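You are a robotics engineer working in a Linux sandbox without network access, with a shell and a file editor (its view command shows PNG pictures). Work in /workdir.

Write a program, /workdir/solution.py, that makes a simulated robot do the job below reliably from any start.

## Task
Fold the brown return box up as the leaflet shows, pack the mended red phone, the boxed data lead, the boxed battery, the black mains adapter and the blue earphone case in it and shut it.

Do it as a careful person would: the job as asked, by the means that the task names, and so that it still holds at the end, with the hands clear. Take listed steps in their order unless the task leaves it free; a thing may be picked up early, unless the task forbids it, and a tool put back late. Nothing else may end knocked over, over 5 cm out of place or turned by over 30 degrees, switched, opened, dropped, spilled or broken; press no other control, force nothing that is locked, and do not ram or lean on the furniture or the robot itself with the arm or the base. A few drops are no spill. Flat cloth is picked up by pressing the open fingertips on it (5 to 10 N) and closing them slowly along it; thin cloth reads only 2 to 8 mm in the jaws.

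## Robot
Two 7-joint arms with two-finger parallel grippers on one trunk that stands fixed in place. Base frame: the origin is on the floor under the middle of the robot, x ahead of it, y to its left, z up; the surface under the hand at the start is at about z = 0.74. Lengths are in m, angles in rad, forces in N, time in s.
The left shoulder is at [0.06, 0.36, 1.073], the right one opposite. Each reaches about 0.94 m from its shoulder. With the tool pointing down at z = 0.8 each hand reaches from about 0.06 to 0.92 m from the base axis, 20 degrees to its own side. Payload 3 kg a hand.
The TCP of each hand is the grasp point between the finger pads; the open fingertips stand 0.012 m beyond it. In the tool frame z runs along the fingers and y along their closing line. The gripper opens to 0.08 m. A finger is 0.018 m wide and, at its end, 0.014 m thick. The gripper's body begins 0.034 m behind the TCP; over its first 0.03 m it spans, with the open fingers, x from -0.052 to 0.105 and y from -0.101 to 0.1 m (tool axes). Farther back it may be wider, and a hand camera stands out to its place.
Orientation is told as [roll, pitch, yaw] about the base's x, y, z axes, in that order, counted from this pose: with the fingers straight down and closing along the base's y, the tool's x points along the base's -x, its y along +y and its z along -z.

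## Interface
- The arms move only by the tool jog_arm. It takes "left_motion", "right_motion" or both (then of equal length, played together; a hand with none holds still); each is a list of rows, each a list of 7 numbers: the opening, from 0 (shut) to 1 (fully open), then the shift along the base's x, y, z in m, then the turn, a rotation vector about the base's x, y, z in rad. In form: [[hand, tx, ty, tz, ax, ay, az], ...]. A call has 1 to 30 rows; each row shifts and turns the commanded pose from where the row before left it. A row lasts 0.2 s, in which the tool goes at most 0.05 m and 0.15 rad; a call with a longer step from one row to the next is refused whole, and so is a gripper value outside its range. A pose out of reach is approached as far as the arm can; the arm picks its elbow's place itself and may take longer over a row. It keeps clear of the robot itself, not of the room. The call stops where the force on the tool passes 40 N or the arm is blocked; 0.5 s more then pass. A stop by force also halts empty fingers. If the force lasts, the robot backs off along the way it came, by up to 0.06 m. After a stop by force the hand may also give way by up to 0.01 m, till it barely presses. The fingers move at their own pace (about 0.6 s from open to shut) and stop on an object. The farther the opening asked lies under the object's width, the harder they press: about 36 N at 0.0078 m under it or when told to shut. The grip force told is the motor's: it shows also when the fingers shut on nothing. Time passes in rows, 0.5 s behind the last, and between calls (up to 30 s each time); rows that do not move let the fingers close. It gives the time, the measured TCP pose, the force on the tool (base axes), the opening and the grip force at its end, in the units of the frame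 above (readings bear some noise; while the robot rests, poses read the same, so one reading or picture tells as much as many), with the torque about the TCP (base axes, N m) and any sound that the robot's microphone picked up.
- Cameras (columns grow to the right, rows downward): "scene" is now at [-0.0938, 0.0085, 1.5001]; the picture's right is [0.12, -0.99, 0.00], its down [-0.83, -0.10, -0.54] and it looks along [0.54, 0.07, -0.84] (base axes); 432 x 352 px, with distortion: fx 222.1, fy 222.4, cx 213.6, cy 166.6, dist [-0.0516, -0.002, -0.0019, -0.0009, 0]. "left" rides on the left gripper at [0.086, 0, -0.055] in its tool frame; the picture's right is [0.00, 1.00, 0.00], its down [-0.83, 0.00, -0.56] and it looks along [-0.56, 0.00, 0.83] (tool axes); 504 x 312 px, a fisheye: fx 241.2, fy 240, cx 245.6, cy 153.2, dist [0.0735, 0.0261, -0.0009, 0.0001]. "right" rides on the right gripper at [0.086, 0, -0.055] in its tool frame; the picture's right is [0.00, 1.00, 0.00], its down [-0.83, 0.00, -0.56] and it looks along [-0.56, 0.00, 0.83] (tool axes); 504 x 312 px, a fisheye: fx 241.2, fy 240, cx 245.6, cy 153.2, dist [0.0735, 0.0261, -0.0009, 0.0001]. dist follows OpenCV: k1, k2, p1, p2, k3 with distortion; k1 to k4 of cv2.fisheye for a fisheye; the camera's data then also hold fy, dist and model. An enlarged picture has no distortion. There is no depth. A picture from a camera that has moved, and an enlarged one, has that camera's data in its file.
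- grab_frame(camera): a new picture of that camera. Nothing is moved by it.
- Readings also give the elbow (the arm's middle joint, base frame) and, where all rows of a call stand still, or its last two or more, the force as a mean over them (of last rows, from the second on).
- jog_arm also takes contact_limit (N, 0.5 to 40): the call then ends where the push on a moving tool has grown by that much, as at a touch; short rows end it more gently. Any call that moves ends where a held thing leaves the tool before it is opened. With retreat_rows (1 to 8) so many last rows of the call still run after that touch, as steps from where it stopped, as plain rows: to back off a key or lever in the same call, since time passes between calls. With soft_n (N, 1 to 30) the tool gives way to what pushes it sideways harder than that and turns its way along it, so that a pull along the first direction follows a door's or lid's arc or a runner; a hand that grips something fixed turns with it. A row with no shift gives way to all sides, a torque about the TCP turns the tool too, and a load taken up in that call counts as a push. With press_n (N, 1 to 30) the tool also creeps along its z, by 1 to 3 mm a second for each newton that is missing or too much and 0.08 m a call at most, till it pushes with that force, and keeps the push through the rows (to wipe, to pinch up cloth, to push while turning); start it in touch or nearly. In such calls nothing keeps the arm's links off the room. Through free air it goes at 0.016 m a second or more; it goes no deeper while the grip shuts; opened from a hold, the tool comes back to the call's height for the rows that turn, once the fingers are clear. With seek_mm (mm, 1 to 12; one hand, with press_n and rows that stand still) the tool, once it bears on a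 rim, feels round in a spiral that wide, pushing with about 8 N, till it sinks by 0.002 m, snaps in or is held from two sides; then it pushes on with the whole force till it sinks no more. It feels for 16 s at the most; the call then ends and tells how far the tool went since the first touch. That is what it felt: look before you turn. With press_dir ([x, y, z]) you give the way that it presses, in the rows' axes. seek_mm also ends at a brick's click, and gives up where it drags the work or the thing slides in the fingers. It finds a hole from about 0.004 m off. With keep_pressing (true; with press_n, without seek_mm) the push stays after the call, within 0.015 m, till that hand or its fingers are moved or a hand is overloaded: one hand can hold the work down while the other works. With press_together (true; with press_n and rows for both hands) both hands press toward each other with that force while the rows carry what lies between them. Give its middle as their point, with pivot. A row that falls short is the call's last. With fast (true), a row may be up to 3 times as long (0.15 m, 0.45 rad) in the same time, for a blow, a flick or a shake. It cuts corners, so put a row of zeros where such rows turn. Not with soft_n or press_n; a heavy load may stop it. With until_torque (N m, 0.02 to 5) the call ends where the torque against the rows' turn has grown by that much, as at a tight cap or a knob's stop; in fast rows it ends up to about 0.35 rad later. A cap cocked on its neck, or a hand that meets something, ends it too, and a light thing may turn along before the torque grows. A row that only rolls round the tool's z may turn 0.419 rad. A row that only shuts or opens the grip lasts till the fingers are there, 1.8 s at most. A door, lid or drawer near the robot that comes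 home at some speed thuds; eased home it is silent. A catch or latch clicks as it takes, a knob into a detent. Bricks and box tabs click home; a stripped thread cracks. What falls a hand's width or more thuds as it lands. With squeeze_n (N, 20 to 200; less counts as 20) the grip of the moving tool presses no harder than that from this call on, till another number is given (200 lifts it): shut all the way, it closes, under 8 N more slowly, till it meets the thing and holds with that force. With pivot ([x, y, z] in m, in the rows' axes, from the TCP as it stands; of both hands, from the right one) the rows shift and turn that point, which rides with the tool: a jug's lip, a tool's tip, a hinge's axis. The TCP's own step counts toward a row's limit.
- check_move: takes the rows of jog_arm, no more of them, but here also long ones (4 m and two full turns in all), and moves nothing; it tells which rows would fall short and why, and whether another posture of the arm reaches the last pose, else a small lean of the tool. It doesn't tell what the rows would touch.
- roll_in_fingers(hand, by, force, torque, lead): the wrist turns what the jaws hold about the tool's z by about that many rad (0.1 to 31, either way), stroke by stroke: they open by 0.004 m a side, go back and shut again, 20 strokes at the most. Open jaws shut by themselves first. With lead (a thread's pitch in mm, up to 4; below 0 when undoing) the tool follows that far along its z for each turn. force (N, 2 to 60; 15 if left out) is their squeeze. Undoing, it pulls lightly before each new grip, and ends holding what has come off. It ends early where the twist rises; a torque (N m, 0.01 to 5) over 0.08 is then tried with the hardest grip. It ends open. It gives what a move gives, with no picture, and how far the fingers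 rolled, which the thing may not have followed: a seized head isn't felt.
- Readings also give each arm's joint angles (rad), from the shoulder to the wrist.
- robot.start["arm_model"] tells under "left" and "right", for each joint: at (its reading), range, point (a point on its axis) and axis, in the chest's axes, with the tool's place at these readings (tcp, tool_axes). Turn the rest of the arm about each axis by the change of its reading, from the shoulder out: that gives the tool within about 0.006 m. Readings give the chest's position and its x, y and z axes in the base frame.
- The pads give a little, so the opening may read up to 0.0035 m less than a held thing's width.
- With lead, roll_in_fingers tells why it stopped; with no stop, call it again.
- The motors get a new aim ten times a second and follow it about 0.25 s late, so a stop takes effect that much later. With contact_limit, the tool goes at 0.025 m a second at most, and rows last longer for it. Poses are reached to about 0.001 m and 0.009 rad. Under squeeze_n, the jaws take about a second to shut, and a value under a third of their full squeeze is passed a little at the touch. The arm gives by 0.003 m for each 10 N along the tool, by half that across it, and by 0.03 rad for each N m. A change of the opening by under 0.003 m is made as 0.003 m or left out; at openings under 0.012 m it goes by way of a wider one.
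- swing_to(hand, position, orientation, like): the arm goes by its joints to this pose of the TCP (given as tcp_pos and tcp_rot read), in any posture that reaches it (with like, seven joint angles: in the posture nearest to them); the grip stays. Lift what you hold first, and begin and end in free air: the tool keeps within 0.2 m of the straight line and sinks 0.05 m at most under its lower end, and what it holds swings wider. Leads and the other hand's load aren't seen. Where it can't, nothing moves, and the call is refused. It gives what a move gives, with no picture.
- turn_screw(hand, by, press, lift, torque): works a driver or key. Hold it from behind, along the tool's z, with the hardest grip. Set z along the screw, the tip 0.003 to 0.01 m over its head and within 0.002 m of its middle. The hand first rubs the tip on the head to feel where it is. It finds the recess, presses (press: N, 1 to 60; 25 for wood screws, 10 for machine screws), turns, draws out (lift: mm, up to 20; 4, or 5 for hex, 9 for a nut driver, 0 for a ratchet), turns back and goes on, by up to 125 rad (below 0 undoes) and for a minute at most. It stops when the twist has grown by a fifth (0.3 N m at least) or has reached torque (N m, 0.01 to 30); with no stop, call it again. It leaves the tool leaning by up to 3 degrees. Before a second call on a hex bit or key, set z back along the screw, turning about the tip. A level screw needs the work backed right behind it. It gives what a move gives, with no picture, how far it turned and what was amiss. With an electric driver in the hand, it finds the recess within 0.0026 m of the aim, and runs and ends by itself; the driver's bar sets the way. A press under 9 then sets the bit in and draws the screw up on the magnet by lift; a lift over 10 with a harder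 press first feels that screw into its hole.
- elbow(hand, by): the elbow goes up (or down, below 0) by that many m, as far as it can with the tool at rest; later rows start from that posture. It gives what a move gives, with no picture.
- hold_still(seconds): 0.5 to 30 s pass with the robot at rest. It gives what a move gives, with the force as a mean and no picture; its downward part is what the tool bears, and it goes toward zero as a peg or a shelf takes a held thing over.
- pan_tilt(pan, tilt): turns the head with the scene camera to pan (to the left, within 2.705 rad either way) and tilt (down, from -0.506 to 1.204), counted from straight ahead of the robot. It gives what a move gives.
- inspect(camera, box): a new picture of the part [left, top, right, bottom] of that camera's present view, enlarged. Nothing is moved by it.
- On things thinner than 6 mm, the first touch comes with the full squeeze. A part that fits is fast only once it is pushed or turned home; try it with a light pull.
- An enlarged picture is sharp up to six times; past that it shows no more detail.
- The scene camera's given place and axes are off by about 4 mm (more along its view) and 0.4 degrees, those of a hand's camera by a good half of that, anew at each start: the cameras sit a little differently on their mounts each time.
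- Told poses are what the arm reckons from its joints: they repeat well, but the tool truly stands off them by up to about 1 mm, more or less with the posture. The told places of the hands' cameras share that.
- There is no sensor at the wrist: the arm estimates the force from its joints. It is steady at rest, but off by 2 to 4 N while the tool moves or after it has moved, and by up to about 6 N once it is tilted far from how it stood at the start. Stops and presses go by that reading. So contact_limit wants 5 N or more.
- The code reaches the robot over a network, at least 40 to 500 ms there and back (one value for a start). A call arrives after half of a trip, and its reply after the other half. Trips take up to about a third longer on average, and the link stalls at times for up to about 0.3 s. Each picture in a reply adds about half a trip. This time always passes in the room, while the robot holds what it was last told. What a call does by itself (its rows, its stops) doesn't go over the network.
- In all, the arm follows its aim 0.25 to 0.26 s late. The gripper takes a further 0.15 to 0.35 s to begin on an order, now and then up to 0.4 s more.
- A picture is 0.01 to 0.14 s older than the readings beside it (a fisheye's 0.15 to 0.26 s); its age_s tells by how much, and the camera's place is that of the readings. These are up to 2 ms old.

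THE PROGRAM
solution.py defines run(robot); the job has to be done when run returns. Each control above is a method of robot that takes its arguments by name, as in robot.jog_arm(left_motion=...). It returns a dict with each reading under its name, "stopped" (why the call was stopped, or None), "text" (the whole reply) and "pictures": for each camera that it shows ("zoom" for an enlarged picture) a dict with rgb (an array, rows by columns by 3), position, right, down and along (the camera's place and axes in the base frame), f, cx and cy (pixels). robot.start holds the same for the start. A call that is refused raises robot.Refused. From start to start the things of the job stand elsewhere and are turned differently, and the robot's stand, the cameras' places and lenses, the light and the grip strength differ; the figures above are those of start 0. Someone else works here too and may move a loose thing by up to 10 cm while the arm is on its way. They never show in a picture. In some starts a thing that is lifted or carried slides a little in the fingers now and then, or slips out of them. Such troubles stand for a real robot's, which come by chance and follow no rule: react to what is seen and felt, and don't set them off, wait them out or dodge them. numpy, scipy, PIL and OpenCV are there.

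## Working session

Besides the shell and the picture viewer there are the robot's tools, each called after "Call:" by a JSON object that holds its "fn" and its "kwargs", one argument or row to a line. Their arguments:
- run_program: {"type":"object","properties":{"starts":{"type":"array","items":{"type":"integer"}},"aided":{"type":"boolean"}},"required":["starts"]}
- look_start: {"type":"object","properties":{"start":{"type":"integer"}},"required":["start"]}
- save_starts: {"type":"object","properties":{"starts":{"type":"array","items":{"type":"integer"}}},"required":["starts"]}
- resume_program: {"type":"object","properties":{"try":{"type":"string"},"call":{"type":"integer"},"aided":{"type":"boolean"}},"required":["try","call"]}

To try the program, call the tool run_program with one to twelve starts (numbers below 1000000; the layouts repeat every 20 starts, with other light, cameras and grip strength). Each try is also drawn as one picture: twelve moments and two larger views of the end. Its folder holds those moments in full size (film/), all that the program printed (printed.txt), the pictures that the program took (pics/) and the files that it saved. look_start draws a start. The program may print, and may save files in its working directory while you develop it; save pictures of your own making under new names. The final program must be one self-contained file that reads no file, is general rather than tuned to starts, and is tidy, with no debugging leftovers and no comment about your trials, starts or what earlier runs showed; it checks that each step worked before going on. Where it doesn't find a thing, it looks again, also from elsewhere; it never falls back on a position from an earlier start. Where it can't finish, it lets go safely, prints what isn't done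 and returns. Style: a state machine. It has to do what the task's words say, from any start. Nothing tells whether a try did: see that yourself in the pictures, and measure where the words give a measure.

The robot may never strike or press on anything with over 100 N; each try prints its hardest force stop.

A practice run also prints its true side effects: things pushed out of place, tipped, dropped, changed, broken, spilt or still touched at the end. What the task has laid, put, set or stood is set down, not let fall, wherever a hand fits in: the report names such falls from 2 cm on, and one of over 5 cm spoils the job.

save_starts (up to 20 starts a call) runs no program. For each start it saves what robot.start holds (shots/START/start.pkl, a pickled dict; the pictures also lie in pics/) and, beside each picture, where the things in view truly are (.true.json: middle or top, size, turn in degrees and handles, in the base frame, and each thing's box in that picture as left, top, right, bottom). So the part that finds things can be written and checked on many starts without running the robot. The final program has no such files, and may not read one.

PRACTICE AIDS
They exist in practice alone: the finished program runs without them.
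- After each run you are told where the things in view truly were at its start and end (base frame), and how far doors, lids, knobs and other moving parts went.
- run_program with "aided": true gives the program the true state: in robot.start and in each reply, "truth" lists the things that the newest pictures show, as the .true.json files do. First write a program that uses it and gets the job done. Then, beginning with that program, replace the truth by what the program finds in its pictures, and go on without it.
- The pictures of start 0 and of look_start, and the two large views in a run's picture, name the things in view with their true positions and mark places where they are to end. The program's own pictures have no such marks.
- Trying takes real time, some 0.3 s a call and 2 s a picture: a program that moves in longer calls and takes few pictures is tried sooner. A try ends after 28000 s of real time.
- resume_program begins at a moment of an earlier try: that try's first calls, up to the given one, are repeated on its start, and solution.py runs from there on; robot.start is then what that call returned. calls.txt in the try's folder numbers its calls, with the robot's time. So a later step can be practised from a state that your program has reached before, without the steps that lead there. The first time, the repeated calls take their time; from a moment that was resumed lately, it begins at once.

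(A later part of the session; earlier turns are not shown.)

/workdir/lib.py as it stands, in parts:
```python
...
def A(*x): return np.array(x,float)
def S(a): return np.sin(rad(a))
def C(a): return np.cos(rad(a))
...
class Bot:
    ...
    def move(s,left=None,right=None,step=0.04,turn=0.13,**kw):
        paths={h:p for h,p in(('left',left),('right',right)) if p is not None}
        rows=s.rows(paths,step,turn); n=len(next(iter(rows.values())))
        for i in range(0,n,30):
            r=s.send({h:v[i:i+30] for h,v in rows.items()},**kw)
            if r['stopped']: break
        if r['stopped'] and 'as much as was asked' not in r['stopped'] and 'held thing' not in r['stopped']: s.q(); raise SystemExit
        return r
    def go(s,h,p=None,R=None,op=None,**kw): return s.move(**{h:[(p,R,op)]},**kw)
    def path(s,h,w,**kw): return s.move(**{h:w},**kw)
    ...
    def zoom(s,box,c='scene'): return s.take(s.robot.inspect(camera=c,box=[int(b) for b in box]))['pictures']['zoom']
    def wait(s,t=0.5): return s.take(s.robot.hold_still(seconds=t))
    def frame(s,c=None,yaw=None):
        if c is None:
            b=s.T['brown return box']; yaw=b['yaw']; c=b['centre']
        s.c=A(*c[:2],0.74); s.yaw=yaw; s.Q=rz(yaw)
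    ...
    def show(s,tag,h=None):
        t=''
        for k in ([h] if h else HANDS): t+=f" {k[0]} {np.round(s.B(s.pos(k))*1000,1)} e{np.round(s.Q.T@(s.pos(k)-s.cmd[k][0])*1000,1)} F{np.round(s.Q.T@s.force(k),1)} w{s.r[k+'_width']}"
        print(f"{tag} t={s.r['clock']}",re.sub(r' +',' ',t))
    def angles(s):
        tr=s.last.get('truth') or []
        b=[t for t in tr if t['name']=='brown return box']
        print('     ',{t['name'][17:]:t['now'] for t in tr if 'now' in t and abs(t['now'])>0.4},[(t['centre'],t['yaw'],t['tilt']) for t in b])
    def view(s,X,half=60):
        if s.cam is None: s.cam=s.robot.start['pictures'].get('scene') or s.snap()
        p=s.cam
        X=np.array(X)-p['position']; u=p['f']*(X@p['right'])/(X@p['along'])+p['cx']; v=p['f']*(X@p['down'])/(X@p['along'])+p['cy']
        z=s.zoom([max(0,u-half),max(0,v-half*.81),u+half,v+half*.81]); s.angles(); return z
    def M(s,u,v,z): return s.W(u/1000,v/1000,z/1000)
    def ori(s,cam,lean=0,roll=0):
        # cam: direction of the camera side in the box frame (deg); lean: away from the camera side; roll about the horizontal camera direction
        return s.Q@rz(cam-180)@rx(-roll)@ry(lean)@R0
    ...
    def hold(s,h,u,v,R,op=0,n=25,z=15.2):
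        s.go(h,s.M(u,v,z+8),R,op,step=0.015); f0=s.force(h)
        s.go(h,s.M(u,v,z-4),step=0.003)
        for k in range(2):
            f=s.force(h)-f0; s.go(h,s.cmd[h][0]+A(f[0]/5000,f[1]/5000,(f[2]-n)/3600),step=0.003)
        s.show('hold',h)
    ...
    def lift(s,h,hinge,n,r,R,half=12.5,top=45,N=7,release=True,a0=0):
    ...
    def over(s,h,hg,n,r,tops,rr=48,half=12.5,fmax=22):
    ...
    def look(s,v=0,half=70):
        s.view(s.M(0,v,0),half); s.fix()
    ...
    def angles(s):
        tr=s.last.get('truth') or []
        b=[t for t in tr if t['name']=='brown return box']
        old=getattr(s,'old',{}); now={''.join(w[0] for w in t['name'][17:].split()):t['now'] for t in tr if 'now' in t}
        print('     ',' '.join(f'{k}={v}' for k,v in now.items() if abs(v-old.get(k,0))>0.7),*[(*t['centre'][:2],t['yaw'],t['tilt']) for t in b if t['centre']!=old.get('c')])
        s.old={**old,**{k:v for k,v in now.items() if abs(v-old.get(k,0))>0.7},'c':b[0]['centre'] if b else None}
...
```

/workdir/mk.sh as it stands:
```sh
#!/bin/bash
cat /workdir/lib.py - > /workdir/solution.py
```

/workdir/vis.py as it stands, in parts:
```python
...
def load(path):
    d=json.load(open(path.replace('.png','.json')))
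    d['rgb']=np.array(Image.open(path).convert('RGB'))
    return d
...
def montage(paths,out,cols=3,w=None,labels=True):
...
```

Call:
{"fn": "resume_program", "kwargs": {
  "try": "runs/035_start0",
  "call": 223,
  "aided": true
}}

```text
start 0: the program ran to its end; ended at 465 s after 65 calls; force stops 0; side effects: none; picture: runs/036_start0/film.png
truly, at the start (base frame, m): brown return box middle [0.434, 0.16, 0.741], turned 3.0 degrees; mended red phone middle [0.329, -0.192, 0.752], turned -90.0 degrees; brown return box inside top [0.434, 0.162, 0.743], turned 3.0 degrees; boxed data lead middle [0.404, -0.174, 0.752], turned -90.0 degrees; boxed battery middle [0.478, -0.212, 0.752], turned -90.0 degrees; black mains adapter middle [0.549, -0.168, 0.754], turned -90.0 degrees; blue earphone case middle [0.599, -0.23, 0.753], turned -90.0 degrees; box leaflet middle [0.789, 0.08, 0.873], turned -89.0 degrees; grey goods tray middle [0.461, -0.192, 0.744], turned -90.0 degrees; white charging lead middle [0.567, -0.31, 0.742]; brown return box right side middle [0.576, 0.167, 0.741], turned to 0.0 degrees (shut 90.0, open 0.0); black charging lead middle [0.567, -0.434, 0.742]; brown return box right front ear middle [0.581, 0.049, 0.741], turned to -0.0 degrees (shut 90.0, open 0.0); small flat plug middle [0.666, -0.284, 0.744], turned -90.0 degrees; wide plug middle [0.667, -0.336, 0.744], turned -90.0 degrees; brown return box right back ear middle [0.57, 0.284, 0.741], turned to 0.0 degrees (shut 90.0, open 0.0)
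truly, at the end (base frame, m): brown return box middle [0.515, -0.005, 0.742], turned 0.0 degrees; mended red phone middle [0.329, -0.192, 0.752], turned -90.0 degrees; brown return box inside top [0.515, -0.003, 0.743], turned 0.0 degrees; boxed data lead middle [0.404, -0.174, 0.752], turned -90.0 degrees; boxed battery middle [0.478, -0.212, 0.752], turned -90.0 degrees; black mains adapter middle [0.549, -0.168, 0.754], turned -90.0 degrees; blue earphone case middle [0.599, -0.23, 0.753], turned -90.0 degrees; grey goods tray middle [0.461, -0.192, 0.744], turned -90.0 degrees; brown return box wall top middle [0.515, -0.093, 0.803], turned to 80.3 degrees (shut 90.0, open 0.0); brown return box left front ear middle [0.432, -0.093, 0.773], turned to 89.6 degrees (shut 90.0, open 0.0); brown return box front wall middle [0.515, -0.097, 0.772], turned to 89.6 degrees (shut 90.0, open 0.0); brown return box inner wall middle [0.515, -0.09, 0.774], turned to 98.9 degrees (shut 90.0, open 0.0); white charging lead middle [0.567, -0.31, 0.742]; brown return box left side middle [0.403, -0.005, 0.772], turned to 88.7 degrees (shut 90.0, open 0.0); brown return box lid flap middle [0.515, 0.347, 0.742], turned to 0.1 degrees (shut 90.0, open 0.0); black charging lead middle [0.567, -0.434, 0.742]
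truly, parts that move: brown return box right side turns from 90 (shut) to 0 (open) degrees: 0 at the start, 0 to 88.7 on the way, 88.7 at the end; brown return box right front ear turns from 90 (shut) to 0 (open) degrees: -0 at the start, -0 to -0 on the way, -0 at the end; brown return box right back ear turns from 90 (shut) to 0 (open) degrees: 0 at the start, 0 to 85.7 on the way, 85.7 at the end; brown return box lid flap turns from 90 (shut) to 0 (open) degrees: -0 at the start, -0 to 0.1 on the way, 0.1 at the end; brown return box left lid wing turns from 90 (shut) to 0 (open) degrees: 0 at the start, 0 to 167.1 on the way, 87.9 at the end; brown return box lid turns from 90 (shut) to 0 (open) degrees: 0 at the start, 0 to 0.2 on the way, 0 at the end; brown return box right lid wing turns from 90 (shut) to 0 (open) degrees: 0.1 at the start, -0 to 165.9 on the way, 86.8 at the end; brown return box wall top turns from 90 (shut) to 0 (open) degrees: 79.9 at the start, 79.9 to 80.4 on the way, 80.3 at the end
      wt=79.9 fw=89.6 iw=99.3 lfe=89.6 ls=88.7 (0.423, -0.004, 0.0, 0)
frame [ 0.423 -0.004  0.74 ] -0.0
hold t=380.2  r [-69.8 200.8 17.1] e[ 0.5 2.6 11.1] F[-1.3 -1.9 19.9] w0.0
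table t=383.1  l [179.5 274.5 12. ] e[-1. -0.5 3. ] F[-3.2 -1.7 7.3] w0.0
appr t=385.2  l [178. 274.5 13.4] e[-0.5 -0.5 1.9] F[ 1. 0.1 -0.6] w0.0
appr t=386.3  l [175.7 275.2 12.7] e[-0.8 0.2 1.6] F[ 0.6 0. -0.4] w0.0
edge 3 f=9.7 t=389.9  l [171.8 275.3 13.7] e[2.8 0.3 3.1] F[10.3 0.1 0.9] w0.0
  push [7.7 6.7 7.4 5.  5.4] -0.6999999999999957
      rlw=47.7 lbe=84.9 rbe=85.7 rs=88.7 (0.424, -0.003, 0.0, 0)
      rlw=19.7
d -1.6999999999999886
fold160 t=401.5  l [ 75.8 284.9 33.1] e[-0.1 -0.1 3.2] F[ 1.9 -1.9 4. ] w0.0
      rlw=157.0
fold168 t=402.5  l [ 73.3 284.9 26.2] e[-0.8 -0.1 2. ] F[1.1 0.7 2. ] w0.0
      rlw=165.9
      rlw=86.9
      
frame [ 0.424 -0.003  0.74 ] 0.35
slid t=420.4  r [ -1.2 -88.1 50.3] e[-1.2 -0.1 0.3] F[-2.7 -0.6 -1.1] w0.0095
       (0.514, -0.005, 0.0, 0)
frame [ 0.514 -0.005  0.74 ] -0.18
hold t=433.3  l [ 18.9 310.7 17. ] e[0.9 0.3 8.6] F[-4.7 -1. 22.8] w0.0
table t=436.3  r [-182.5 235.1 12.1] e[-2. 0.1 3.1] F[-4.4 -3.8 7. ] w0.0
appr t=438.5  r [-179.8 235.1 12.8] e[-1.3 0.1 0. ] F[-2.7 -0.4 -1.1] w0.0
appr t=439.5  r [-177.8 235.4 13.2] e[-1.3 0.4 0.3] F[-2. -0.3 -1.3] w0.0
edge 4 f=9.2 t=444.7  r [-173. 236. 12.9] e[-5.5 1. -0. ] F[-11.2 -1.8 1.7] w0.0
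  push [8.6 7.3 6.4 8.2 7.8] -0.06126434339353892
      llw=47.4 (0.515, -0.005, 0.0, 0)
      llw=19.4
d -0.47535390981536807
fold160 t=456.6  r [-79. 231.2 30.5] e[-1.9 1.2 0.6] F[-5.1 -0.7 1.7] w0.0
      llw=159.1
fold168 t=457.7  r [-77.2 231.4 24.8] e[-1.9 1.4 0.6] F[-4.2 -1.4 1.2] w0.0
      llw=167.1
      llw=87.9
      
frame [ 0.515 -0.005  0.74 ] -0.0
```

```bash
cd /workdir; cat > v/chain.py <<'E'
import numpy as np
from scipy.optimize import fsolve
d=lambda a:np.array([np.cos(np.radians(a)),np.sin(np.radians(a))])
cr=lambda a,b:a[0]*b[1]-a[1]*b[0]
k=0.3*np.pi/180*1000
rest=lambda m:max(0,0.553*(m-10.8))
def solve(be,tl,mx,r,tf0=90):
    def geo(tf):
        H0=np.array([91.5,1.5]);H1=H0+61.5*d(be);H2=H1+172*d(be+tl);P=H2+r*d(be+tl+tf)
        cm=[(H0+30*d(be),.068),(H1+86*d(be+tl),.18),(H1+100*d(be+tl)+25*d(be+tl+90),.074),(H2+28*d(be+tl+tf),.055)]
        g=lambda H,i:sum((c[0]-H[0])*w for c,w in cm[i:])
        tb=k*(be-rest(max(be,mx[0])))+g(H0,0); t1=k*(tl-rest(max(tl,mx[1])))+g(H1,1)
        a=P-H0;b=P-H1
        F=np.linalg.solve([[-a[1],a[0]],[-b[1],b[0]]],[tb,t1])
        return P,F,cr(P-H2,F)-k*(tf-rest(max(tf,mx[2])))-g(H2,3),H1
    tf=fsolve(lambda x:geo(x[0])[2],[tf0])[0]
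    P,F,e,H1=geo(tf); ps=be+tl+tf
    ang=(np.degrees(np.arctan2(F[1],F[0]))-ps-90+180)%360-180
    W=[H1+s*d(be+tl)+q*d(be+tl+90) for s,q in((8,0),(10,10),(17,21),(29,32),(46,44),(67,56),(149,56))]
    W=np.concatenate([np.linspace(W[i],W[i+1],20) for i in range(6)])
    cl=np.min(np.maximum(W[:,0]-90,W[:,1]-59.5))
    return tf,ps,P,F,ang,cl,e
if __name__=='__main__':
  for r in (40,28):
    mx=[0,0,120]; tf=110
    for be,tl in [(0,10),(2,20),(4,30),(6,40),(8,50),(10,60),(12,70),(14,80),(15,88),(25,80),(35,72),(45,64),(55,56),(62,50),(55,48),(45,44),(35,42),(26,40)]:
        tf,ps,P,F,ang,cl,e=solve(be,tl,mx,r,tf); mx=np.maximum(mx,[be,tl,tf])
        print(r,be,tl,f'tf={tf:.0f} psi={ps:.0f} P={P.round()} F={F.round(1)} cone={ang:.0f} clear={cl:.0f} e={e:.1f}')
E
python3 v/chain.py; python3 - <<'E'
import json,glob
f=sorted(glob.glob('/workdir/shots/0/pics/*.true.json'))
for g in f:
    for t in json.load(open(g))['things']:
        if any(k in t['name'] for k in ('lid','back wall')): print({k:v for k,v in t.items() if k!='box'})
    break
print(f)
E
```

```text
40 0 10 tf=79 psi=89 P=[323.  71.] F=[-2.4 -0.5] cone=13 clear=71 e=-0.0
40 2 20 tf=79 psi=101 P=[305. 107.] F=[-2.3 -0.8] cone=10 clear=68 e=-0.0
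40 4 30 tf=78 psi=112 P=[280. 139.] F=[-2.  -1.1] cone=7 clear=65 e=0.0
40 6 40 tf=78 psi=124 P=[250. 165.] F=[-1.8 -1.4] cone=4 clear=59 e=-0.0
40 8 50 tf=78 psi=136 P=[215. 184.] F=[-1.5 -1.6] cone=1 clear=49 e=0.0
40 10 60 tf=78 psi=148 P=[177. 195.] F=[-1.2 -1.8] cone=-1 clear=33 e=-0.0
40 12 70 tf=78 psi=160 P=[138. 198.] F=[-0.9 -2.1] cone=-4 clear=19 e=0.0
40 14 80 tf=79 psi=173 P=[ 99. 193.] F=[-0.5 -2.4] cone=-5 clear=8 e=0.0
40 15 88 tf=80 psi=183 P=[ 72. 183.] F=[-0.1 -2.6] cone=-7 clear=1 e=-0.0
40 25 80 tf=73 psi=178 P=[ 63. 195.] F=[-0.3 -1.7] cone=-7 clear=2 e=-0.0
40 35 72 tf=67 psi=174 P=[ 52. 206.] F=[-0.4 -0.8] cone=-23 clear=3 e=-0.0
40 45 64 tf=60 psi=169 P=[ 40. 215.] F=[-0.7  0.2] cone=-97 clear=4 e=0.0
40 55 56 tf=53 psi=164 P=[ 27. 223.] F=[-1.1  1.3] cone=-125 clear=4 e=0.0
40 62 50 tf=48 psi=160 P=[ 18. 229.] F=[-1.5  2.3] cone=-127 clear=5 e=0.0
40 55 48 tf=49 psi=152 P=[ 53. 238.] F=[-1.   2.2] cone=-129 clear=8 e=0.0
40 45 44 tf=51 psi=140 P=[107. 243.] F=[-0.3  1.9] cone=-131 clear=14 e=-0.0
40 35 42 tf=54 psi=131 P=[154. 234.] F=[0.1 1.2] cone=-135 clear=23 e=-0.0
40 26 40 tf=58 psi=124 P=[194. 219.] F=[0.1 0.4] cone=-140 clear=35 e=0.0
28 0 10 tf=76 psi=86 P=[324.  59.] F=[-3.  -0.5] cone=14 clear=71 e=-0.0
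28 2 20 tf=75 psi=97 P=[309.  96.] F=[-2.6 -0.8] cone=11 clear=68 e=-0.0
28 4 30 tf=74 psi=108 P=[287. 129.] F=[-2.3 -1.1] cone=9 clear=65 e=-0.0
28 6 40 tf=73 psi=119 P=[258. 156.] F=[-2.  -1.4] cone=6 clear=59 e=-0.0
28 8 50 tf=73 psi=131 P=[225. 177.] F=[-1.7 -1.6] cone=3 clear=49 e=-0.0
28 10 60 tf=73 psi=143 P=[189. 191.] F=[-1.4 -1.9] cone=0 clear=33 e=0.0
28 12 70 tf=73 psi=155 P=[150. 196.] F=[-1.1 -2.1] cone=-2 clear=19 e=0.0
28 14 80 tf=74 psi=168 P=[112. 194.] F=[-0.7 -2.4] cone=-3 clear=8 e=-0.0
28 15 88 tf=75 psi=178 P=[ 84. 186.] F=[-0.3 -2.6] cone=-4 clear=1 e=0.0
28 25 80 tf=70 psi=175 P=[ 75. 196.] F=[-0.4 -1.7] cone=-7 clear=2 e=-0.0
28 35 72 tf=65 psi=172 P=[ 64. 205.] F=[-0.5 -0.8] cone=-23 clear=3 e=-0.0
28 45 64 tf=60 psi=169 P=[ 51. 213.] F=[-0.7  0.2] cone=-97 clear=4 e=-0.0
28 55 56 tf=55 psi=166 P=[ 38. 219.] F=[-1.1  1.4] cone=-128 clear=4 e=-0.0
28 62 50 tf=51 psi=163 P=[ 29. 224.] F=[-1.4  2.4] cone=-132 clear=5 e=-0.0
28 55 48 tf=52 psi=155 P=[ 63. 231.] F=[-0.9  2.2] cone=-133 clear=8 e=0.0
28 45 44 tf=53 psi=142 P=[116. 234.] F=[-0.2  2. ] cone=-136 clear=14 e=-0.0
28 35 42 tf=56 psi=133 P=[162. 225.] F=[0.1 1.2] cone=-139 clear=23 e=-0.0
28 26 40 tf=58 psi=124 P=[201. 209.] F=[0.2 0.5] cone=-143 clear=35 e=0.0
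['/workdir/shots/0/pics/000_left.true.json', '/workdir/shots/0/pics/000_right.true.json', '/workdir/shots/0/pics/000_scene.true.json']
```

```bash
cd /workdir; tail -2 runs/036_start0/calls.txt; ./mk.sh <<'E'
def run(robot):
    b=Bot(robot); b.look(100,90); M=b.M
    for k in ('back wall','lid','lid flap','left lid wing'): print(k,{a:b.T[k].get(a) for a in ('pivot','size','centre')})
    RL=b.ori(180); RR=b.ori(-90,-12)
    b.move(left=[(M(35,400,200),RL,0),(M(35,402,60),)],right=[(M(0,100,170),RR,0.5),(M(0,176,150),),(M(0,176,50),)])
    b.hold('right',0,176,RR,0.5,z=16.4)
    n=(0,1)
    d=b.lift('left',(35,325),n,57,RL); print('d',d)
    b.over('left',(35,325+d),n,57,(110,118),rr=43)
    RR=b.ori(-90,-25)
    b.path('right',[(M(0,176,130),),(M(0,-115,130),RR,1),(M(0,-115,49),)])
    b.go('right',M(0,-108,49),step=0.004); b.show('back')
    b.view(M(0,100,50),90)
    T=lambda v,z:(M(35,v+12.5,z+12.2),)
    b.path('left',[T(375,90),T(365,36)],step=0.02)
    for w in ([(340,38),(328,45)],[(323,71),(305,107)],[(278,141),(244,170)],[(205,192),(165,204)],[(125,208),(90,203)],[(70,196)]):
        b.path('left',[T(*x) for x in w],step=0.012); b.show(f'c{w[-1]}'); b.angles()
    b.view(M(0,100,100),90)
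    b.path('left',[T(125,215),T(180,225),T(260,235),T(400,220)],step=0.02); b.angles()
    b.view(M(0,100,50),90)
E
```

```text
287 465.1 s jog_arm
288 465.2 s inspect
```

Call:
{"fn": "resume_program", "kwargs": {
  "try": "runs/036_start0",
  "call": 287,
  "aided": true
}}

```text
start 0: the program crashed; ended at 466 s after 2 calls; force stops 0; side effects: none; picture: runs/037_start0/film.png
truly, at the start (base frame, m): brown return box middle [0.434, 0.16, 0.741], turned 3.0 degrees; mended red phone middle [0.329, -0.192, 0.752], turned -90.0 degrees; brown return box inside top [0.434, 0.162, 0.743], turned 3.0 degrees; boxed data lead middle [0.404, -0.174, 0.752], turned -90.0 degrees; boxed battery middle [0.478, -0.212, 0.752], turned -90.0 degrees; black mains adapter middle [0.549, -0.168, 0.754], turned -90.0 degrees; blue earphone case middle [0.599, -0.23, 0.753], turned -90.0 degrees; box leaflet middle [0.789, 0.08, 0.873], turned -89.0 degrees; grey goods tray middle [0.461, -0.192, 0.744], turned -90.0 degrees; white charging lead middle [0.567, -0.31, 0.742]; brown return box right side middle [0.576, 0.167, 0.741], turned to 0.0 degrees (shut 90.0, open 0.0); black charging lead middle [0.567, -0.434, 0.742]; brown return box right front ear middle [0.581, 0.049, 0.741], turned to -0.0 degrees (shut 90.0, open 0.0); small flat plug middle [0.666, -0.284, 0.744], turned -90.0 degrees; wide plug middle [0.667, -0.336, 0.744], turned -90.0 degrees; brown return box right back ear middle [0.57, 0.284, 0.741], turned to 0.0 degrees (shut 90.0, open 0.0)
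truly, at the end (base frame, m): brown return box middle [0.515, -0.005, 0.742], turned 0.0 degrees; mended red phone middle [0.329, -0.192, 0.752], turned -90.0 degrees; brown return box inside top [0.515, -0.003, 0.743], turned 0.0 degrees; boxed data lead middle [0.404, -0.174, 0.752], turned -90.0 degrees; boxed battery middle [0.478, -0.212, 0.752], turned -90.0 degrees; black mains adapter middle [0.549, -0.168, 0.754], turned -90.0 degrees; blue earphone case middle [0.599, -0.23, 0.753], turned -90.0 degrees; grey goods tray middle [0.461, -0.192, 0.744], turned -90.0 degrees; brown return box wall top middle [0.515, -0.093, 0.803], turned to 80.3 degrees (shut 90.0, open 0.0); brown return box left front ear middle [0.432, -0.093, 0.773], turned to 89.6 degrees (shut 90.0, open 0.0); brown return box front wall middle [0.515, -0.097, 0.772], turned to 89.6 degrees (shut 90.0, open 0.0); brown return box inner wall middle [0.515, -0.09, 0.774], turned to 98.9 degrees (shut 90.0, open 0.0); white charging lead middle [0.567, -0.31, 0.742]; brown return box left side middle [0.403, -0.005, 0.772], turned to 88.7 degrees (shut 90.0, open 0.0); brown return box lid flap middle [0.515, 0.347, 0.742], turned to 0.1 degrees (shut 90.0, open 0.0); black charging lead middle [0.567, -0.434, 0.742]
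truly, parts that move: brown return box right side turns from 90 (shut) to 0 (open) degrees: 0 at the start, 0 to 88.7 on the way, 88.7 at the end; brown return box right front ear turns from 90 (shut) to 0 (open) degrees: -0 at the start, -0 to -0 on the way, -0 at the end; brown return box right back ear turns from 90 (shut) to 0 (open) degrees: 0 at the start, 0 to 85.7 on the way, 85.7 at the end; brown return box wall top turns from 90 (shut) to 0 (open) degrees: 79.9 at the start, 79.9 to 80.4 on the way, 80.3 at the end; brown return box front wall turns from 90 (shut) to 0 (open) degrees: 89.6 at the start, 89.6 to 89.7 on the way, 89.6 at the end; brown return box inner wall turns from 90 (shut) to 0 (open) degrees: 99.3 at the start, 98.9 to 99.9 on the way, 98.9 at the end; brown return box left front ear turns from 90 (shut) to 0 (open) degrees: 89.6 at the start, 89.6 to 89.6 on the way, 89.6 at the end; brown return box lid flap turns from 90 (shut) to 0 (open) degrees: 0 at the start, 0 to 0.1 on the way, 0.1 at the end
      wt=80.3 lfe=89.6 fw=89.6 iw=98.9 ls=88.7 (0.515, -0.005, 0.0, 0)
frame [ 0.515 -0.005  0.74 ] -0.0
Traceback (most recent call last):
  File "solution.py", line 220, in run
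    for k in ('back wall','lid','lid flap','left lid wing'): print(k,{a:b.T[k].get(a) for a in ('pivot','size','centre')})
                                                                        ~~~^^^
KeyError: 'back wall'
```

```bash
cd /workdir; sed -i "s/    for k in ('back wall','lid','lid flap','left lid wing'): print.*/    print(list(b.T))/" solution.py; python3 - <<'E'
import json,glob
seen=set()
for g in sorted(glob.glob('/workdir/shots/0/pics/*.true.json')):
    for t in json.load(open(g))['things']:
        if 'brown' in t['name'] and t['name'] not in seen: seen.add(t['name']); print({k:v for k,v in t.items() if k not in('box',)})
E
```

```text
{'name': 'brown return box', 'centre': [0.434, 0.16, 0.741], 'size': [0.223, 0.183, 0.003], 'yaw': 3.0, 'tilt': 0, 'foot_top_z': [0.74, 0.743]}
{'name': 'brown return box inside', 'top': [0.434, 0.162, 0.743], 'size': [0.196, 0.146], 'yaw': 3.0}
{'name': 'brown return box right side', 'centre': [0.576, 0.167, 0.741], 'moves': 'turns', 'axis': [0.05, -1.0, 0.0], 'pivot': [0.545, 0.165, 0.741], 'now': 0.0, 'shut_open': [90.0, 0.0]}
{'name': 'brown return box right front ear', 'centre': [0.581, 0.049, 0.741], 'handles': [[0.578, 0.026, 0.741]], 'moves': 'turns', 'axis': [-1.0, -0.05, 0.0], 'pivot': [0.581, 0.079, 0.741], 'now': -0.0, 'shut_open': [90.0, 0.0]}
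{'name': 'brown return box right back ear', 'centre': [0.57, 0.284, 0.741], 'handles': [[0.565, 0.306, 0.741]], 'moves': 'turns', 'axis': [1.0, 0.05, 0.0], 'pivot': [0.573, 0.255, 0.741], 'now': 0.0, 'shut_open': [90.0, 0.0]}
```

Call:
{"fn": "resume_program", "kwargs": {
  "try": "runs/036_start0",
  "call": 287,
  "aided": true
}}

```text
start 0: the program ran to its end; ended at 522 s after 40 calls; force stops 0; side effects: none; picture: runs/038_start0/film.png
truly, at the start (base frame, m): brown return box middle [0.434, 0.16, 0.741], turned 3.0 degrees; mended red phone middle [0.329, -0.192, 0.752], turned -90.0 degrees; brown return box inside top [0.434, 0.162, 0.743], turned 3.0 degrees; boxed data lead middle [0.404, -0.174, 0.752], turned -90.0 degrees; boxed battery middle [0.478, -0.212, 0.752], turned -90.0 degrees; black mains adapter middle [0.549, -0.168, 0.754], turned -90.0 degrees; blue earphone case middle [0.599, -0.23, 0.753], turned -90.0 degrees; box leaflet middle [0.789, 0.08, 0.873], turned -89.0 degrees; grey goods tray middle [0.461, -0.192, 0.744], turned -90.0 degrees; white charging lead middle [0.567, -0.31, 0.742]; brown return box right side middle [0.576, 0.167, 0.741], turned to 0.0 degrees (shut 90.0, open 0.0); black charging lead middle [0.567, -0.434, 0.742]; brown return box right front ear middle [0.581, 0.049, 0.741], turned to -0.0 degrees (shut 90.0, open 0.0); small flat plug middle [0.666, -0.284, 0.744], turned -90.0 degrees; wide plug middle [0.667, -0.336, 0.744], turned -90.0 degrees; brown return box right back ear middle [0.57, 0.284, 0.741], turned to 0.0 degrees (shut 90.0, open 0.0)
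truly, at the end (base frame, m): brown return box middle [0.511, 0.006, 0.742], turned 1.0 degrees; mended red phone middle [0.329, -0.192, 0.752], turned -90.0 degrees; brown return box inside top [0.511, 0.007, 0.744], turned 1.0 degrees; boxed data lead middle [0.404, -0.174, 0.752], turned -90.0 degrees; boxed battery middle [0.478, -0.212, 0.752], turned -90.0 degrees; black mains adapter middle [0.549, -0.168, 0.754], turned -90.0 degrees; brown return box front wall middle [0.512, -0.086, 0.772], turned to 89.6 degrees (shut 90.0, open 0.0); brown return box wall top middle [0.512, -0.083, 0.803], turned to 80.3 degrees (shut 90.0, open 0.0); brown return box inner wall middle [0.512, -0.079, 0.774], turned to 98.9 degrees (shut 90.0, open 0.0); brown return box right front ear middle [0.595, -0.082, 0.773], turned to 89.6 degrees (shut 90.0, open 0.0); grey goods tray middle [0.461, -0.192, 0.744], turned -90.0 degrees; brown return box right side middle [0.624, 0.007, 0.773], turned to 88.7 degrees (shut 90.0, open 0.0); brown return box left side middle [0.399, 0.004, 0.773], turned to 88.7 degrees (shut 90.0, open 0.0); brown return box lid flap middle [0.508, 0.338, 0.791], turned to 61.7 degrees (shut 90.0, open 0.0); white charging lead middle [0.567, -0.31, 0.742]; brown return box right back ear middle [0.593, 0.097, 0.774], turned to 85.5 degrees (shut 90.0, open 0.0)
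truly, parts that move: brown return box right side turns from 90 (shut) to 0 (open) degrees: 0 at the start, 0 to 88.7 on the way, 88.7 at the end; brown return box right front ear turns from 90 (shut) to 0 (open) degrees: -0 at the start, -0 to 89.6 on the way, 89.6 at the end; brown return box right back ear turns from 90 (shut) to 0 (open) degrees: 0 at the start, 0 to 85.7 on the way, 85.5 at the end; brown return box wall top turns from 90 (shut) to 0 (open) degrees: 80.3 at the start, 80.3 to 80.3 on the way, 80.3 at the end; brown return box inner wall turns from 90 (shut) to 0 (open) degrees: 98.9 at the start, 98.9 to 98.9 on the way, 98.9 at the end; brown return box left side turns from 90 (shut) to 0 (open) degrees: 88.7 at the start, 88.7 to 88.7 on the way, 88.7 at the end; brown return box lid flap turns from 90 (shut) to 0 (open) degrees: 0.1 at the start, -0 to 121.8 on the way, 61.7 at the end; brown return box left lid wing turns from 90 (shut) to 0 (open) degrees: 87.9 at the start, 87.9 to 87.9 on the way, 87.9 at the end
      wt=80.3 iw=98.9 rfe=89.6 ls=88.7 llw=87.9 (0.515, -0.005, 0.0, 0)
frame [ 0.515 -0.005  0.74 ] -0.0
['brown return box', 'mended red phone', 'inside', 'boxed data lead', 'boxed battery', 'black mains adapter', 'blue earphone case', 'grey goods tray', 'wall top', 'inner wall', 'white charging lead', 'right front ear', 'left side', 'lid flap', 'black charging lead', 'left lid wing']
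hold t=474.4  r [ 0.7 176.5 16.4] e[ 2.1 2.2 10.7] F[-3.8 -4.6 18.7] w0.04
table t=477.3  l [ 35.2 401.9 11.9] e[0.2 0.4 2.9] F[-1.5 -0.6 8. ] w0.0
appr t=479.4  l [ 35.2 399.3 12.2] e[ 0.2 -0.2 0.5] F[0.9 1. 0.9] w0.0
appr t=480.4  l [ 35.1 397.3 13.2] e[ 0.1 -0.2 1. ] F[0.8 1.2 1.4] w0.0
edge 4 f=6.4 t=484.9  l [ 35.4 391.2 12.8] e[0.4 2.7 0.5] F[-0.4 7.6 1.5] w0.0
  push [7.9 7.6 5.7 6.6 3.5] -1.1600000000000037
      lf=50.0 rbe=85.7 lbe=84.8 rlw=86.8 rs=88.7
      lf=20.8
d -3.3000000000000114
fold110 t=495.7  l [ 34.9 321.6 54.5] e[-0.1 0.7 -0.2] F[-0.5 5.3 0.1] w0.0
      lf=114.9
fold118 t=496.8  l [ 34.8 316. 52.8] e[-0.2 0.7 0.3] F[-1.7 4. -0.4] w0.0
      lf=121.8
      lf=61.6
back t=503.7  l [ 35.2 350.1 108.8] e[ 0.2 -0.3 0.3] F[ 0. -0.3 0.6] w0.0 r [ 0.1 -107.4 49. ] e[0.1 0.6 0. ] F[-3.8 -1.9 -1.9] w0.08
      fw=89.6
c(328, 45) t=507.2  l [ 35.1 340. 57.9] e[ 0.1 -0.5 0.7] F[-0.6 2.1 0.6] w0.0 r [ 0.1 -107.9 49. ] e[0.1 0.1 0. ] F[-3.2 -2.7 -1.4] w0.08
      lf=86.7 l=1.4 (0.514, -0.007, 0.0, 0)
c(305, 107) t=509.3  l [ 34.8 317.6 120.1] e[-0.2 0.1 0.9] F[0.9 0.9 0.4] w0.0 r [ 0.1 -107.8 49.1] e[0.1 0.2 0.1] F[-3.1 -3. -1.3] w0.08
      l=9.6 (0.514, -0.006, 0.0, 0)
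c(244, 170) t=511.5  l [ 34.8 256.4 183.5] e[-0.2 -0.1 1.3] F[0.6 1.7 0.8] w0.0 r [ 0.1 -107.8 49.1] e[0.1 0.2 0.1] F[-2.3 -2.6 -1. ] w0.08
      lf=94.8 l=28.2 (0.513, -0.006, 0.0, 1)
c(165, 204) t=513.7  l [ 35.3 177.3 216.8] e[ 0.3 -0.2 0.6] F[0.2 0.3 0.8] w0.0 r [ 0.1 -107.5 48.9] e[ 0.1 0.5 -0.1] F[-2.4 -1.6 -1.1] w0.08
       (0.511, 0.006, 1.0, 0)
c(90, 203) t=515.8  l [ 35.3 102.4 216.2] e[ 0.3 -0.1 1. ] F[-0.6 0.1 1.5] w0.0 r [ 0. -107.5 49. ] e[0. 0.5 0. ] F[-2. -1. -1.3] w0.08
      
c(70, 196) t=516.9  l [ 35.1 82.2 208.8] e[ 0.1 -0.3 0.6] F[ 0.6 -1. 0.4] w0.0 r [ 0.1 -107.5 49. ] e[0.1 0.5 0. ] F[-2.4 -0.7 -1.4] w0.08
      
      
      lf=61.7
```

```bash
cd /workdir; ls runs/038_start0/pics; python3 -c "
import vis,glob
vis.montage(sorted(glob.glob('runs/038_start0/pics/*zoom.png'))[1:],'v/m.png',cols=3,w=600)"
```

```text
339_scene.json
339_scene.png
340_zoom.json
340_zoom.png
369_zoom.json
369_zoom.png
378_zoom.json
378_zoom.png
380_zoom.json
380_zoom.png
```

View /workdir/v/m.png

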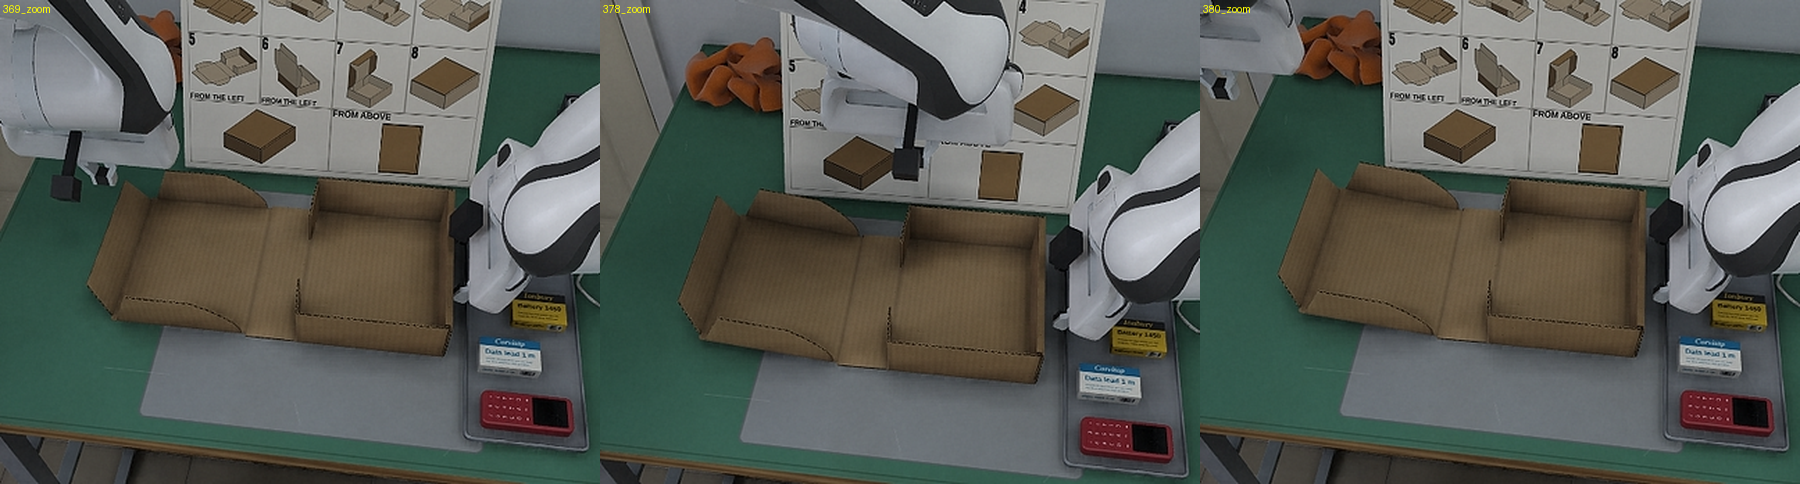

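```bash
cd /workdir; sed -i 's/-k\*(tf-rest(max(tf,mx\[2\])))/-KF*k*(tf-rest(max(tf,mx[2])))/; s/^k=0.3\*/KF=0.55;k=0.35*/' v/chain.py; cat > v/c2.py <<'E'
import sys; sys.path.insert(0,'v')
from chain import *
from scipy.optimize import brentq
for r in (45,27):
  for cone in (-15,0,15):
    mx=[0,0,122]; out=[]
    for tl in (5,10,20,30,40,50,60,70,80,88):
        f=lambda be: solve(be,tl,mx,r,85)[4]-cone
        try: be=brentq(f,0,min(tl,40))
        except Exception: be=0
        tf,ps,P,F,ang,cl,e=solve(be,tl,mx,r,85); mx=np.maximum(mx,[be,tl,tf])
        out.append(f'({be:.0f},{tl},{tf:.0f}|{P[0]:.0f},{P[1]:.0f}|{ang:.0f},{cl:.0f})')
    print(r,cone,*out)
E
python3 v/c2.py 2>/dev/null; sed -n '285,330p' runs/038_start0/calls.txt | tr '\n' ';'
```

```text
45 -15 (4,5,67|334,76|-15,71) (9,10,70|315,113|-15,68) (17,20,73|273,164|-15,61) (0,30,109|268,117|-18,67) (0,40,109|246,135|-20,63) (0,50,109|221,149|-22,57) (0,60,110|195,158|-24,48) (0,70,111|167,162|-27,33) (0,80,112|139,161|-29,19) (0,88,114|117,157|-31,10)
45 0 (3,5,69|333,73|0,71) (0,10,98|308,74|-4,71) (0,20,102|291,98|-11,69) (0,30,104|271,120|-14,67) (0,40,105|248,138|-17,63) (0,50,105|223,152|-20,57) (0,60,107|195,161|-22,48) (0,70,108|167,165|-25,33) (0,80,109|138,163|-28,19) (0,88,111|116,159|-30,10)
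45 15 (0,5,81|327,61|10,71) (0,10,98|308,74|-4,71) (0,20,102|291,98|-11,69) (0,30,104|271,120|-14,67) (0,40,105|248,138|-17,63) (0,50,105|223,152|-20,57) (0,60,107|195,161|-22,48) (0,70,108|167,165|-25,33) (0,80,109|138,163|-28,19) (0,88,111|116,159|-30,10)
27 -15 (4,5,65|330,60|-15,71) (10,10,67|315,97|-15,68) (18,20,69|277,154|-15,60) (25,30,70|230,191|-15,47) (30,40,72|183,210|-15,30) (33,50,74|140,216|-15,19) (0,60,101|213,159|-16,48) (0,70,101|185,167|-18,33) (0,80,102|156,170|-20,19) (0,88,103|132,168|-21,10)
27 0 (4,5,67|330,57|-0,71) (0,10,90|317,58|-0,71) (0,20,91|305,86|-3,69) (0,30,91|288,111|-5,67) (0,40,91|267,132|-7,63) (0,50,91|242,150|-10,57) (0,60,92|215,163|-12,48) (0,70,93|186,171|-14,33) (0,80,94|156,174|-16,19) (0,88,95|132,172|-18,10)
27 15 (0,5,78|327,43|11,71) (0,10,90|317,58|-0,71) (0,20,91|305,86|-3,69) (0,30,91|288,111|-5,67) (0,40,91|267,132|-7,63) (0,50,91|242,150|-10,57) (0,60,92|215,163|-12,48) (0,70,93|186,171|-14,33) (0,80,94|156,174|-16,19) (0,88,95|132,172|-18,10)
285 460.4 s jog_arm;286 461.8 s jog_arm;287 465.1 s jog_arm;288 465.2 s grab_frame;289 465.5 s inspect;290 469.6 s jog_arm;291 470.8 s jog_arm;292 472.5 s jog_arm;293 473.5 s jog_arm;294 474.4 s jog_arm;295 475.6 s jog_arm;296 477.3 s jog_arm;297 478.3 s jog_arm;298 479.4 s jog_arm;299 480.4 s jog_arm;300 481.5 s jog_arm;301 482.4 s jog_arm;302 483.2 s jog_arm;303 484.1 s jog_arm;304 484.9 s jog_arm;305 486.1 s jog_arm;306 487.2 s jog_arm;307 488.3 s jog_arm;308 489.3 s jog_arm;309 490.6 s jog_arm;310 491.6 s jog_arm;311 494.7 s jog_arm;312 495.7 s jog_arm;313 496.8 s jog_arm;314 498.8 s jog_arm;315 502.6 s jog_arm;316 503.7 s jog_arm;317 503.8 s inspect;318 505.6 s jog_arm;319 507.2 s jog_arm;320 509.3 s jog_arm;321 511.5 s jog_arm;322 513.7 s jog_arm;323 515.8 s jog_arm;324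 516.9 s jog_arm;325 517.0 s inspect;326 521.5 s jog_arm;327 521.7 s inspect;
```

```bash
cd /workdir; cat >> lib.py <<'E'
    def lidpt(s,be,tl,tf=0,r=0,L=172):
        d=lambda a:A(C(a),S(a))
        return A(91.5,1.5)+61.5*d(be)+L*d(be+tl)+r*d(be+tl+tf)
    def lidang(s):
        s.view(s.M(0,120,60),25)
E
./mk.sh <<'E'
def run(robot):
    b=Bot(robot); b.look(100,90); M=b.M
    b.frame((0.515,-0.005),0)
    RR=b.ori(180,-25)
    b.path('right',[(M(0,176,130),),(M(-40,-88,130),RR,0.5),(M(-50,-88,80),),(M(-40,-88,54),)],step=0.025)
    b.go('right',op=0,squeeze_n=40); b.wait(0.6); b.show('grip')
    T=lambda be,tl,tf,r=40,op=None:(M(20,*b.lidpt(be,tl,tf,r)),b.ori(180,0,90-be-tl-tf),op)
    b.path('left',[T(0,0,70,100,0.5),T(0,0,70)],step=0.02)
    b.go('left',op=0,squeeze_n=40); b.wait(0.6); b.show('grip'); b.lidang()
    for w in ([(4,4,69),(10,9,66)],[(22,16,58),(35,21,48)],[(50,25,36),(65,26,25)],[(78,25,16)],[(88,23,10)]):
        b.path('left',[T(*x) for x in w],step=0.012); b.show(f'c{w[-1]}'); b.lidang()
    b.view(M(0,60,130),90)
    b.path('left',[T(*x) for x in ((78,23,16),(65,20,25),(55,16,33),(45,12,40))],step=0.012); b.show('back'); b.lidang()
    b.go('left',op=1); b.wait(0.5); b.lidang()
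    b.path('left',[T(45,12,40,120)]); b.lidang()
    b.view(M(0,100,50),90)
E
```

```text
(no output)
```

Call:
{"fn": "resume_program", "kwargs": {
  "try": "runs/038_start0",
  "call": 314,
  "aided": true
}}

```text
start 0: the program ran to its end; ended at 535 s after 28 calls; force stops 0; side effects: return box front is still touched; return box inner is still touched; picture: runs/039_start0/film.png
truly, at the start (base frame, m): brown return box middle [0.434, 0.16, 0.741], turned 3.0 degrees; mended red phone middle [0.329, -0.192, 0.752], turned -90.0 degrees; brown return box inside top [0.434, 0.162, 0.743], turned 3.0 degrees; boxed data lead middle [0.404, -0.174, 0.752], turned -90.0 degrees; boxed battery middle [0.478, -0.212, 0.752], turned -90.0 degrees; black mains adapter middle [0.549, -0.168, 0.754], turned -90.0 degrees; blue earphone case middle [0.599, -0.23, 0.753], turned -90.0 degrees; box leaflet middle [0.789, 0.08, 0.873], turned -89.0 degrees; grey goods tray middle [0.461, -0.192, 0.744], turned -90.0 degrees; white charging lead middle [0.567, -0.31, 0.742]; brown return box right side middle [0.576, 0.167, 0.741], turned to 0.0 degrees (shut 90.0, open 0.0); black charging lead middle [0.567, -0.434, 0.742]; brown return box right front ear middle [0.581, 0.049, 0.741], turned to -0.0 degrees (shut 90.0, open 0.0); small flat plug middle [0.666, -0.284, 0.744], turned -90.0 degrees; wide plug middle [0.667, -0.336, 0.744], turned -90.0 degrees; brown return box right back ear middle [0.57, 0.284, 0.741], turned to 0.0 degrees (shut 90.0, open 0.0)
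truly, at the end (base frame, m): brown return box middle [0.515, -0.006, 0.741], turned 0.0 degrees; mended red phone middle [0.329, -0.192, 0.752], turned -90.0 degrees; brown return box inside top [0.515, -0.005, 0.743], turned 0.0 degrees; boxed data lead middle [0.404, -0.174, 0.752], turned -90.0 degrees; boxed battery middle [0.478, -0.212, 0.752], turned -90.0 degrees; black mains adapter middle [0.549, -0.168, 0.754], turned -90.0 degrees; blue earphone case middle [0.599, -0.23, 0.753], turned -90.0 degrees; brown return box inner wall middle [0.515, -0.092, 0.774], turned to 100.9 degrees (shut 90.0, open 0.0); brown return box front wall middle [0.515, -0.098, 0.772], turned to 89.8 degrees (shut 90.0, open 0.0); brown return box left front ear middle [0.432, -0.095, 0.773], turned to 89.6 degrees (shut 90.0, open 0.0); brown return box wall top middle [0.515, -0.095, 0.803], turned to 79.4 degrees (shut 90.0, open 0.0); grey goods tray middle [0.461, -0.192, 0.744], turned -90.0 degrees; brown return box left side middle [0.403, -0.006, 0.772], turned to 88.7 degrees (shut 90.0, open 0.0); brown return box right front ear middle [0.597, -0.095, 0.773], turned to 89.6 degrees (shut 90.0, open 0.0); brown return box right side middle [0.627, -0.007, 0.772], turned to 88.7 degrees (shut 90.0, open 0.0); brown return box left back ear middle [0.432, 0.084, 0.773], turned to 86.1 degrees (shut 90.0, open 0.0)
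truly, parts that move: brown return box right side turns from 90 (shut) to 0 (open) degrees: 0 at the start, 0 to 88.7 on the way, 88.7 at the end; brown return box right front ear turns from 90 (shut) to 0 (open) degrees: -0 at the start, -0 to 89.6 on the way, 89.6 at the end; brown return box right back ear turns from 90 (shut) to 0 (open) degrees: 0 at the start, 0 to 85.7 on the way, 85.7 at the end; brown return box wall top turns from 90 (shut) to 0 (open) degrees: 80.3 at the start, 79.4 to 80.9 on the way, 79.4 at the end; brown return box inner wall turns from 90 (shut) to 0 (open) degrees: 98.9 at the start, 98.9 to 100.9 on the way, 100.9 at the end; brown return box left side turns from 90 (shut) to 0 (open) degrees: 88.7 at the start, 88.7 to 88.7 on the way, 88.7 at the end; brown return box lid flap turns from 90 (shut) to 0 (open) degrees: 0.1 at the start, -0 to 121.8 on the way, 40.2 at the end; brown return box left lid wing turns from 90 (shut) to 0 (open) degrees: 87.9 at the start, 87.9 to 87.9 on the way, 87.9 at the end
      lf=61.6 rbe=85.7 lbe=84.8 rlw=86.8 llw=87.9 rs=88.7 ls=88.7 (0.515, -0.005, 0.0, 0)
frame [ 0.515 -0.005  0.74 ] -0.0
grip t=507.2  l [ 35.2 350.3 108.6] e[ 0.4 0.5 -0.5] F[-0.9 -0.5 1.2] w0.0 r [-41.6 -89.6 43.4] e[ -1.6 -1.6 -10.6] F[-1.1 0.2 -1.3] w0.0095
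grip t=512.0  l [ 20.4 339. 39.4] e[0.4 0.3 0.3] F[-1.2 -1.2 2.3] w0.0027 r [-41.5 -89.3 43.3] e[ -1.5 -1.3 -10.7] F[-0.4 0.6 -1.2] w0.0095
      lf=69.4 iw=99.4 wt=80.9 rfe=89.6 (0.515, -0.006, 0.0, 0)
c(10, 9, 66) t=514.2  l [ 20. 319.1 107.7] e[ 0. 0.9 -0.3] F[-1.2 0.2 -0.6] w0.0027 r [-41.4 -89.2 43.6] e[ -1.4 -1.2 -10.4] F[-1.5 -0.8 -0.8] w0.0095
      lf=66.7 l=8.6
c(35, 21, 48) t=517.8  l [ 19.8 229.1 218.4] e[-0.2 0.7 0.2] F[0.3 2.8 0.3] w0.0027 r [-41.6 -89.5 43.5] e[ -1.6 -1.5 -10.5] F[-2. -2.1 -1.8] w0.0095
      lf=49.7 l=17.7
c(65, 26, 25) t=521.3  l [ 20.5 97.2 265.2] e[0.5 0.2 0. ] F[0.7 1.3 1.7] w0.0027 r [-41.6 -89.3 43.4] e[ -1.6 -1.3 -10.6] F[-1.9 -0.6 -1.6] w0.0095
      lf=25.6 l=27.2
c(78, 25, 16) t=523.2  l [ 20.3 46.2 264.6] e[ 0.3 -0. 0.4] F[2.2 0.5 2.4] w0.0027 r [-41.9 -89.6 43.3] e[ -1.9 -1.6 -10.7] F[-2.8 -0.7 -1.8] w0.0095
      lf=16.5 l=26.3 (0.514, -0.006, 0.0, 0)
c(88, 23, 10) t=524.7  l [ 20.7 11.4 258.1] e[ 0.7 -0. 0.3] F[1.8 0.2 3.6] w0.0027 r [-41.7 -89.7 43.4] e[ -1.7 -1.7 -10.6] F[-1.1 -0.2 -1.4] w0.0095
      lf=10.4 wt=80.2 l=25.1 (0.515, -0.006, 0.0, 0)
      
back t=529.8  l [ 20.2 223.6 228.3] e[ 0.2 -0.2 -0.6] F[ 2. -0.4 2.3] w0.0027 r [-41.9 -89.7 43.1] e[ -1.9 -1.7 -10.9] F[-1.1 -1.2 -1.9] w0.0095
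      lf=39.9 iw=100.5 l=14.7
      l=8.4
      wt=79.5 lbe=86.1 bw=23.5
```

```bash
cd /workdir; python3 -c "
import vis,glob
f=sorted(glob.glob('runs/039_start0/pics/*zoom.png')); print(f)
vis.montage([f[-5],f[-1]],'v/m.png',cols=2,w=700)"; sed -n '315,345p' runs/039_start0/calls.txt | tr '\n' ';'
```

```text
['runs/039_start0/pics/369_zoom.png', 'runs/039_start0/pics/376_zoom.png', 'runs/039_start0/pics/378_zoom.png', 'runs/039_start0/pics/380_zoom.png', 'runs/039_start0/pics/382_zoom.png', 'runs/039_start0/pics/384_zoom.png', 'runs/039_start0/pics/386_zoom.png', 'runs/039_start0/pics/387_zoom.png', 'runs/039_start0/pics/390_zoom.png', 'runs/039_start0/pics/393_zoom.png', 'runs/039_start0/pics/395_zoom.png', 'runs/039_start0/pics/396_zoom.png']
315 499.0 s grab_frame;316 499.2 s inspect;317 504.5 s jog_arm;318 505.9 s jog_arm;319 507.2 s hold_still;320 509.3 s jog_arm;321 510.7 s jog_arm;322 512.0 s hold_still;323 512.1 s inspect;324 514.2 s jog_arm;325 514.5 s inspect;326 517.8 s jog_arm;327 518.0 s inspect;328 521.3 s jog_arm;329 521.5 s inspect;330 523.2 s jog_arm;331 523.3 s inspect;332 524.7 s jog_arm;333 524.8 s inspect;334 525.1 s inspect;335 529.8 s jog_arm;336 529.9 s inspect;337 531.7 s jog_arm;338 532.8 s hold_still;339 533.0 s inspect;340 534.3 s jog_arm;341 534.5 s inspect;342 534.7 s inspect;
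```

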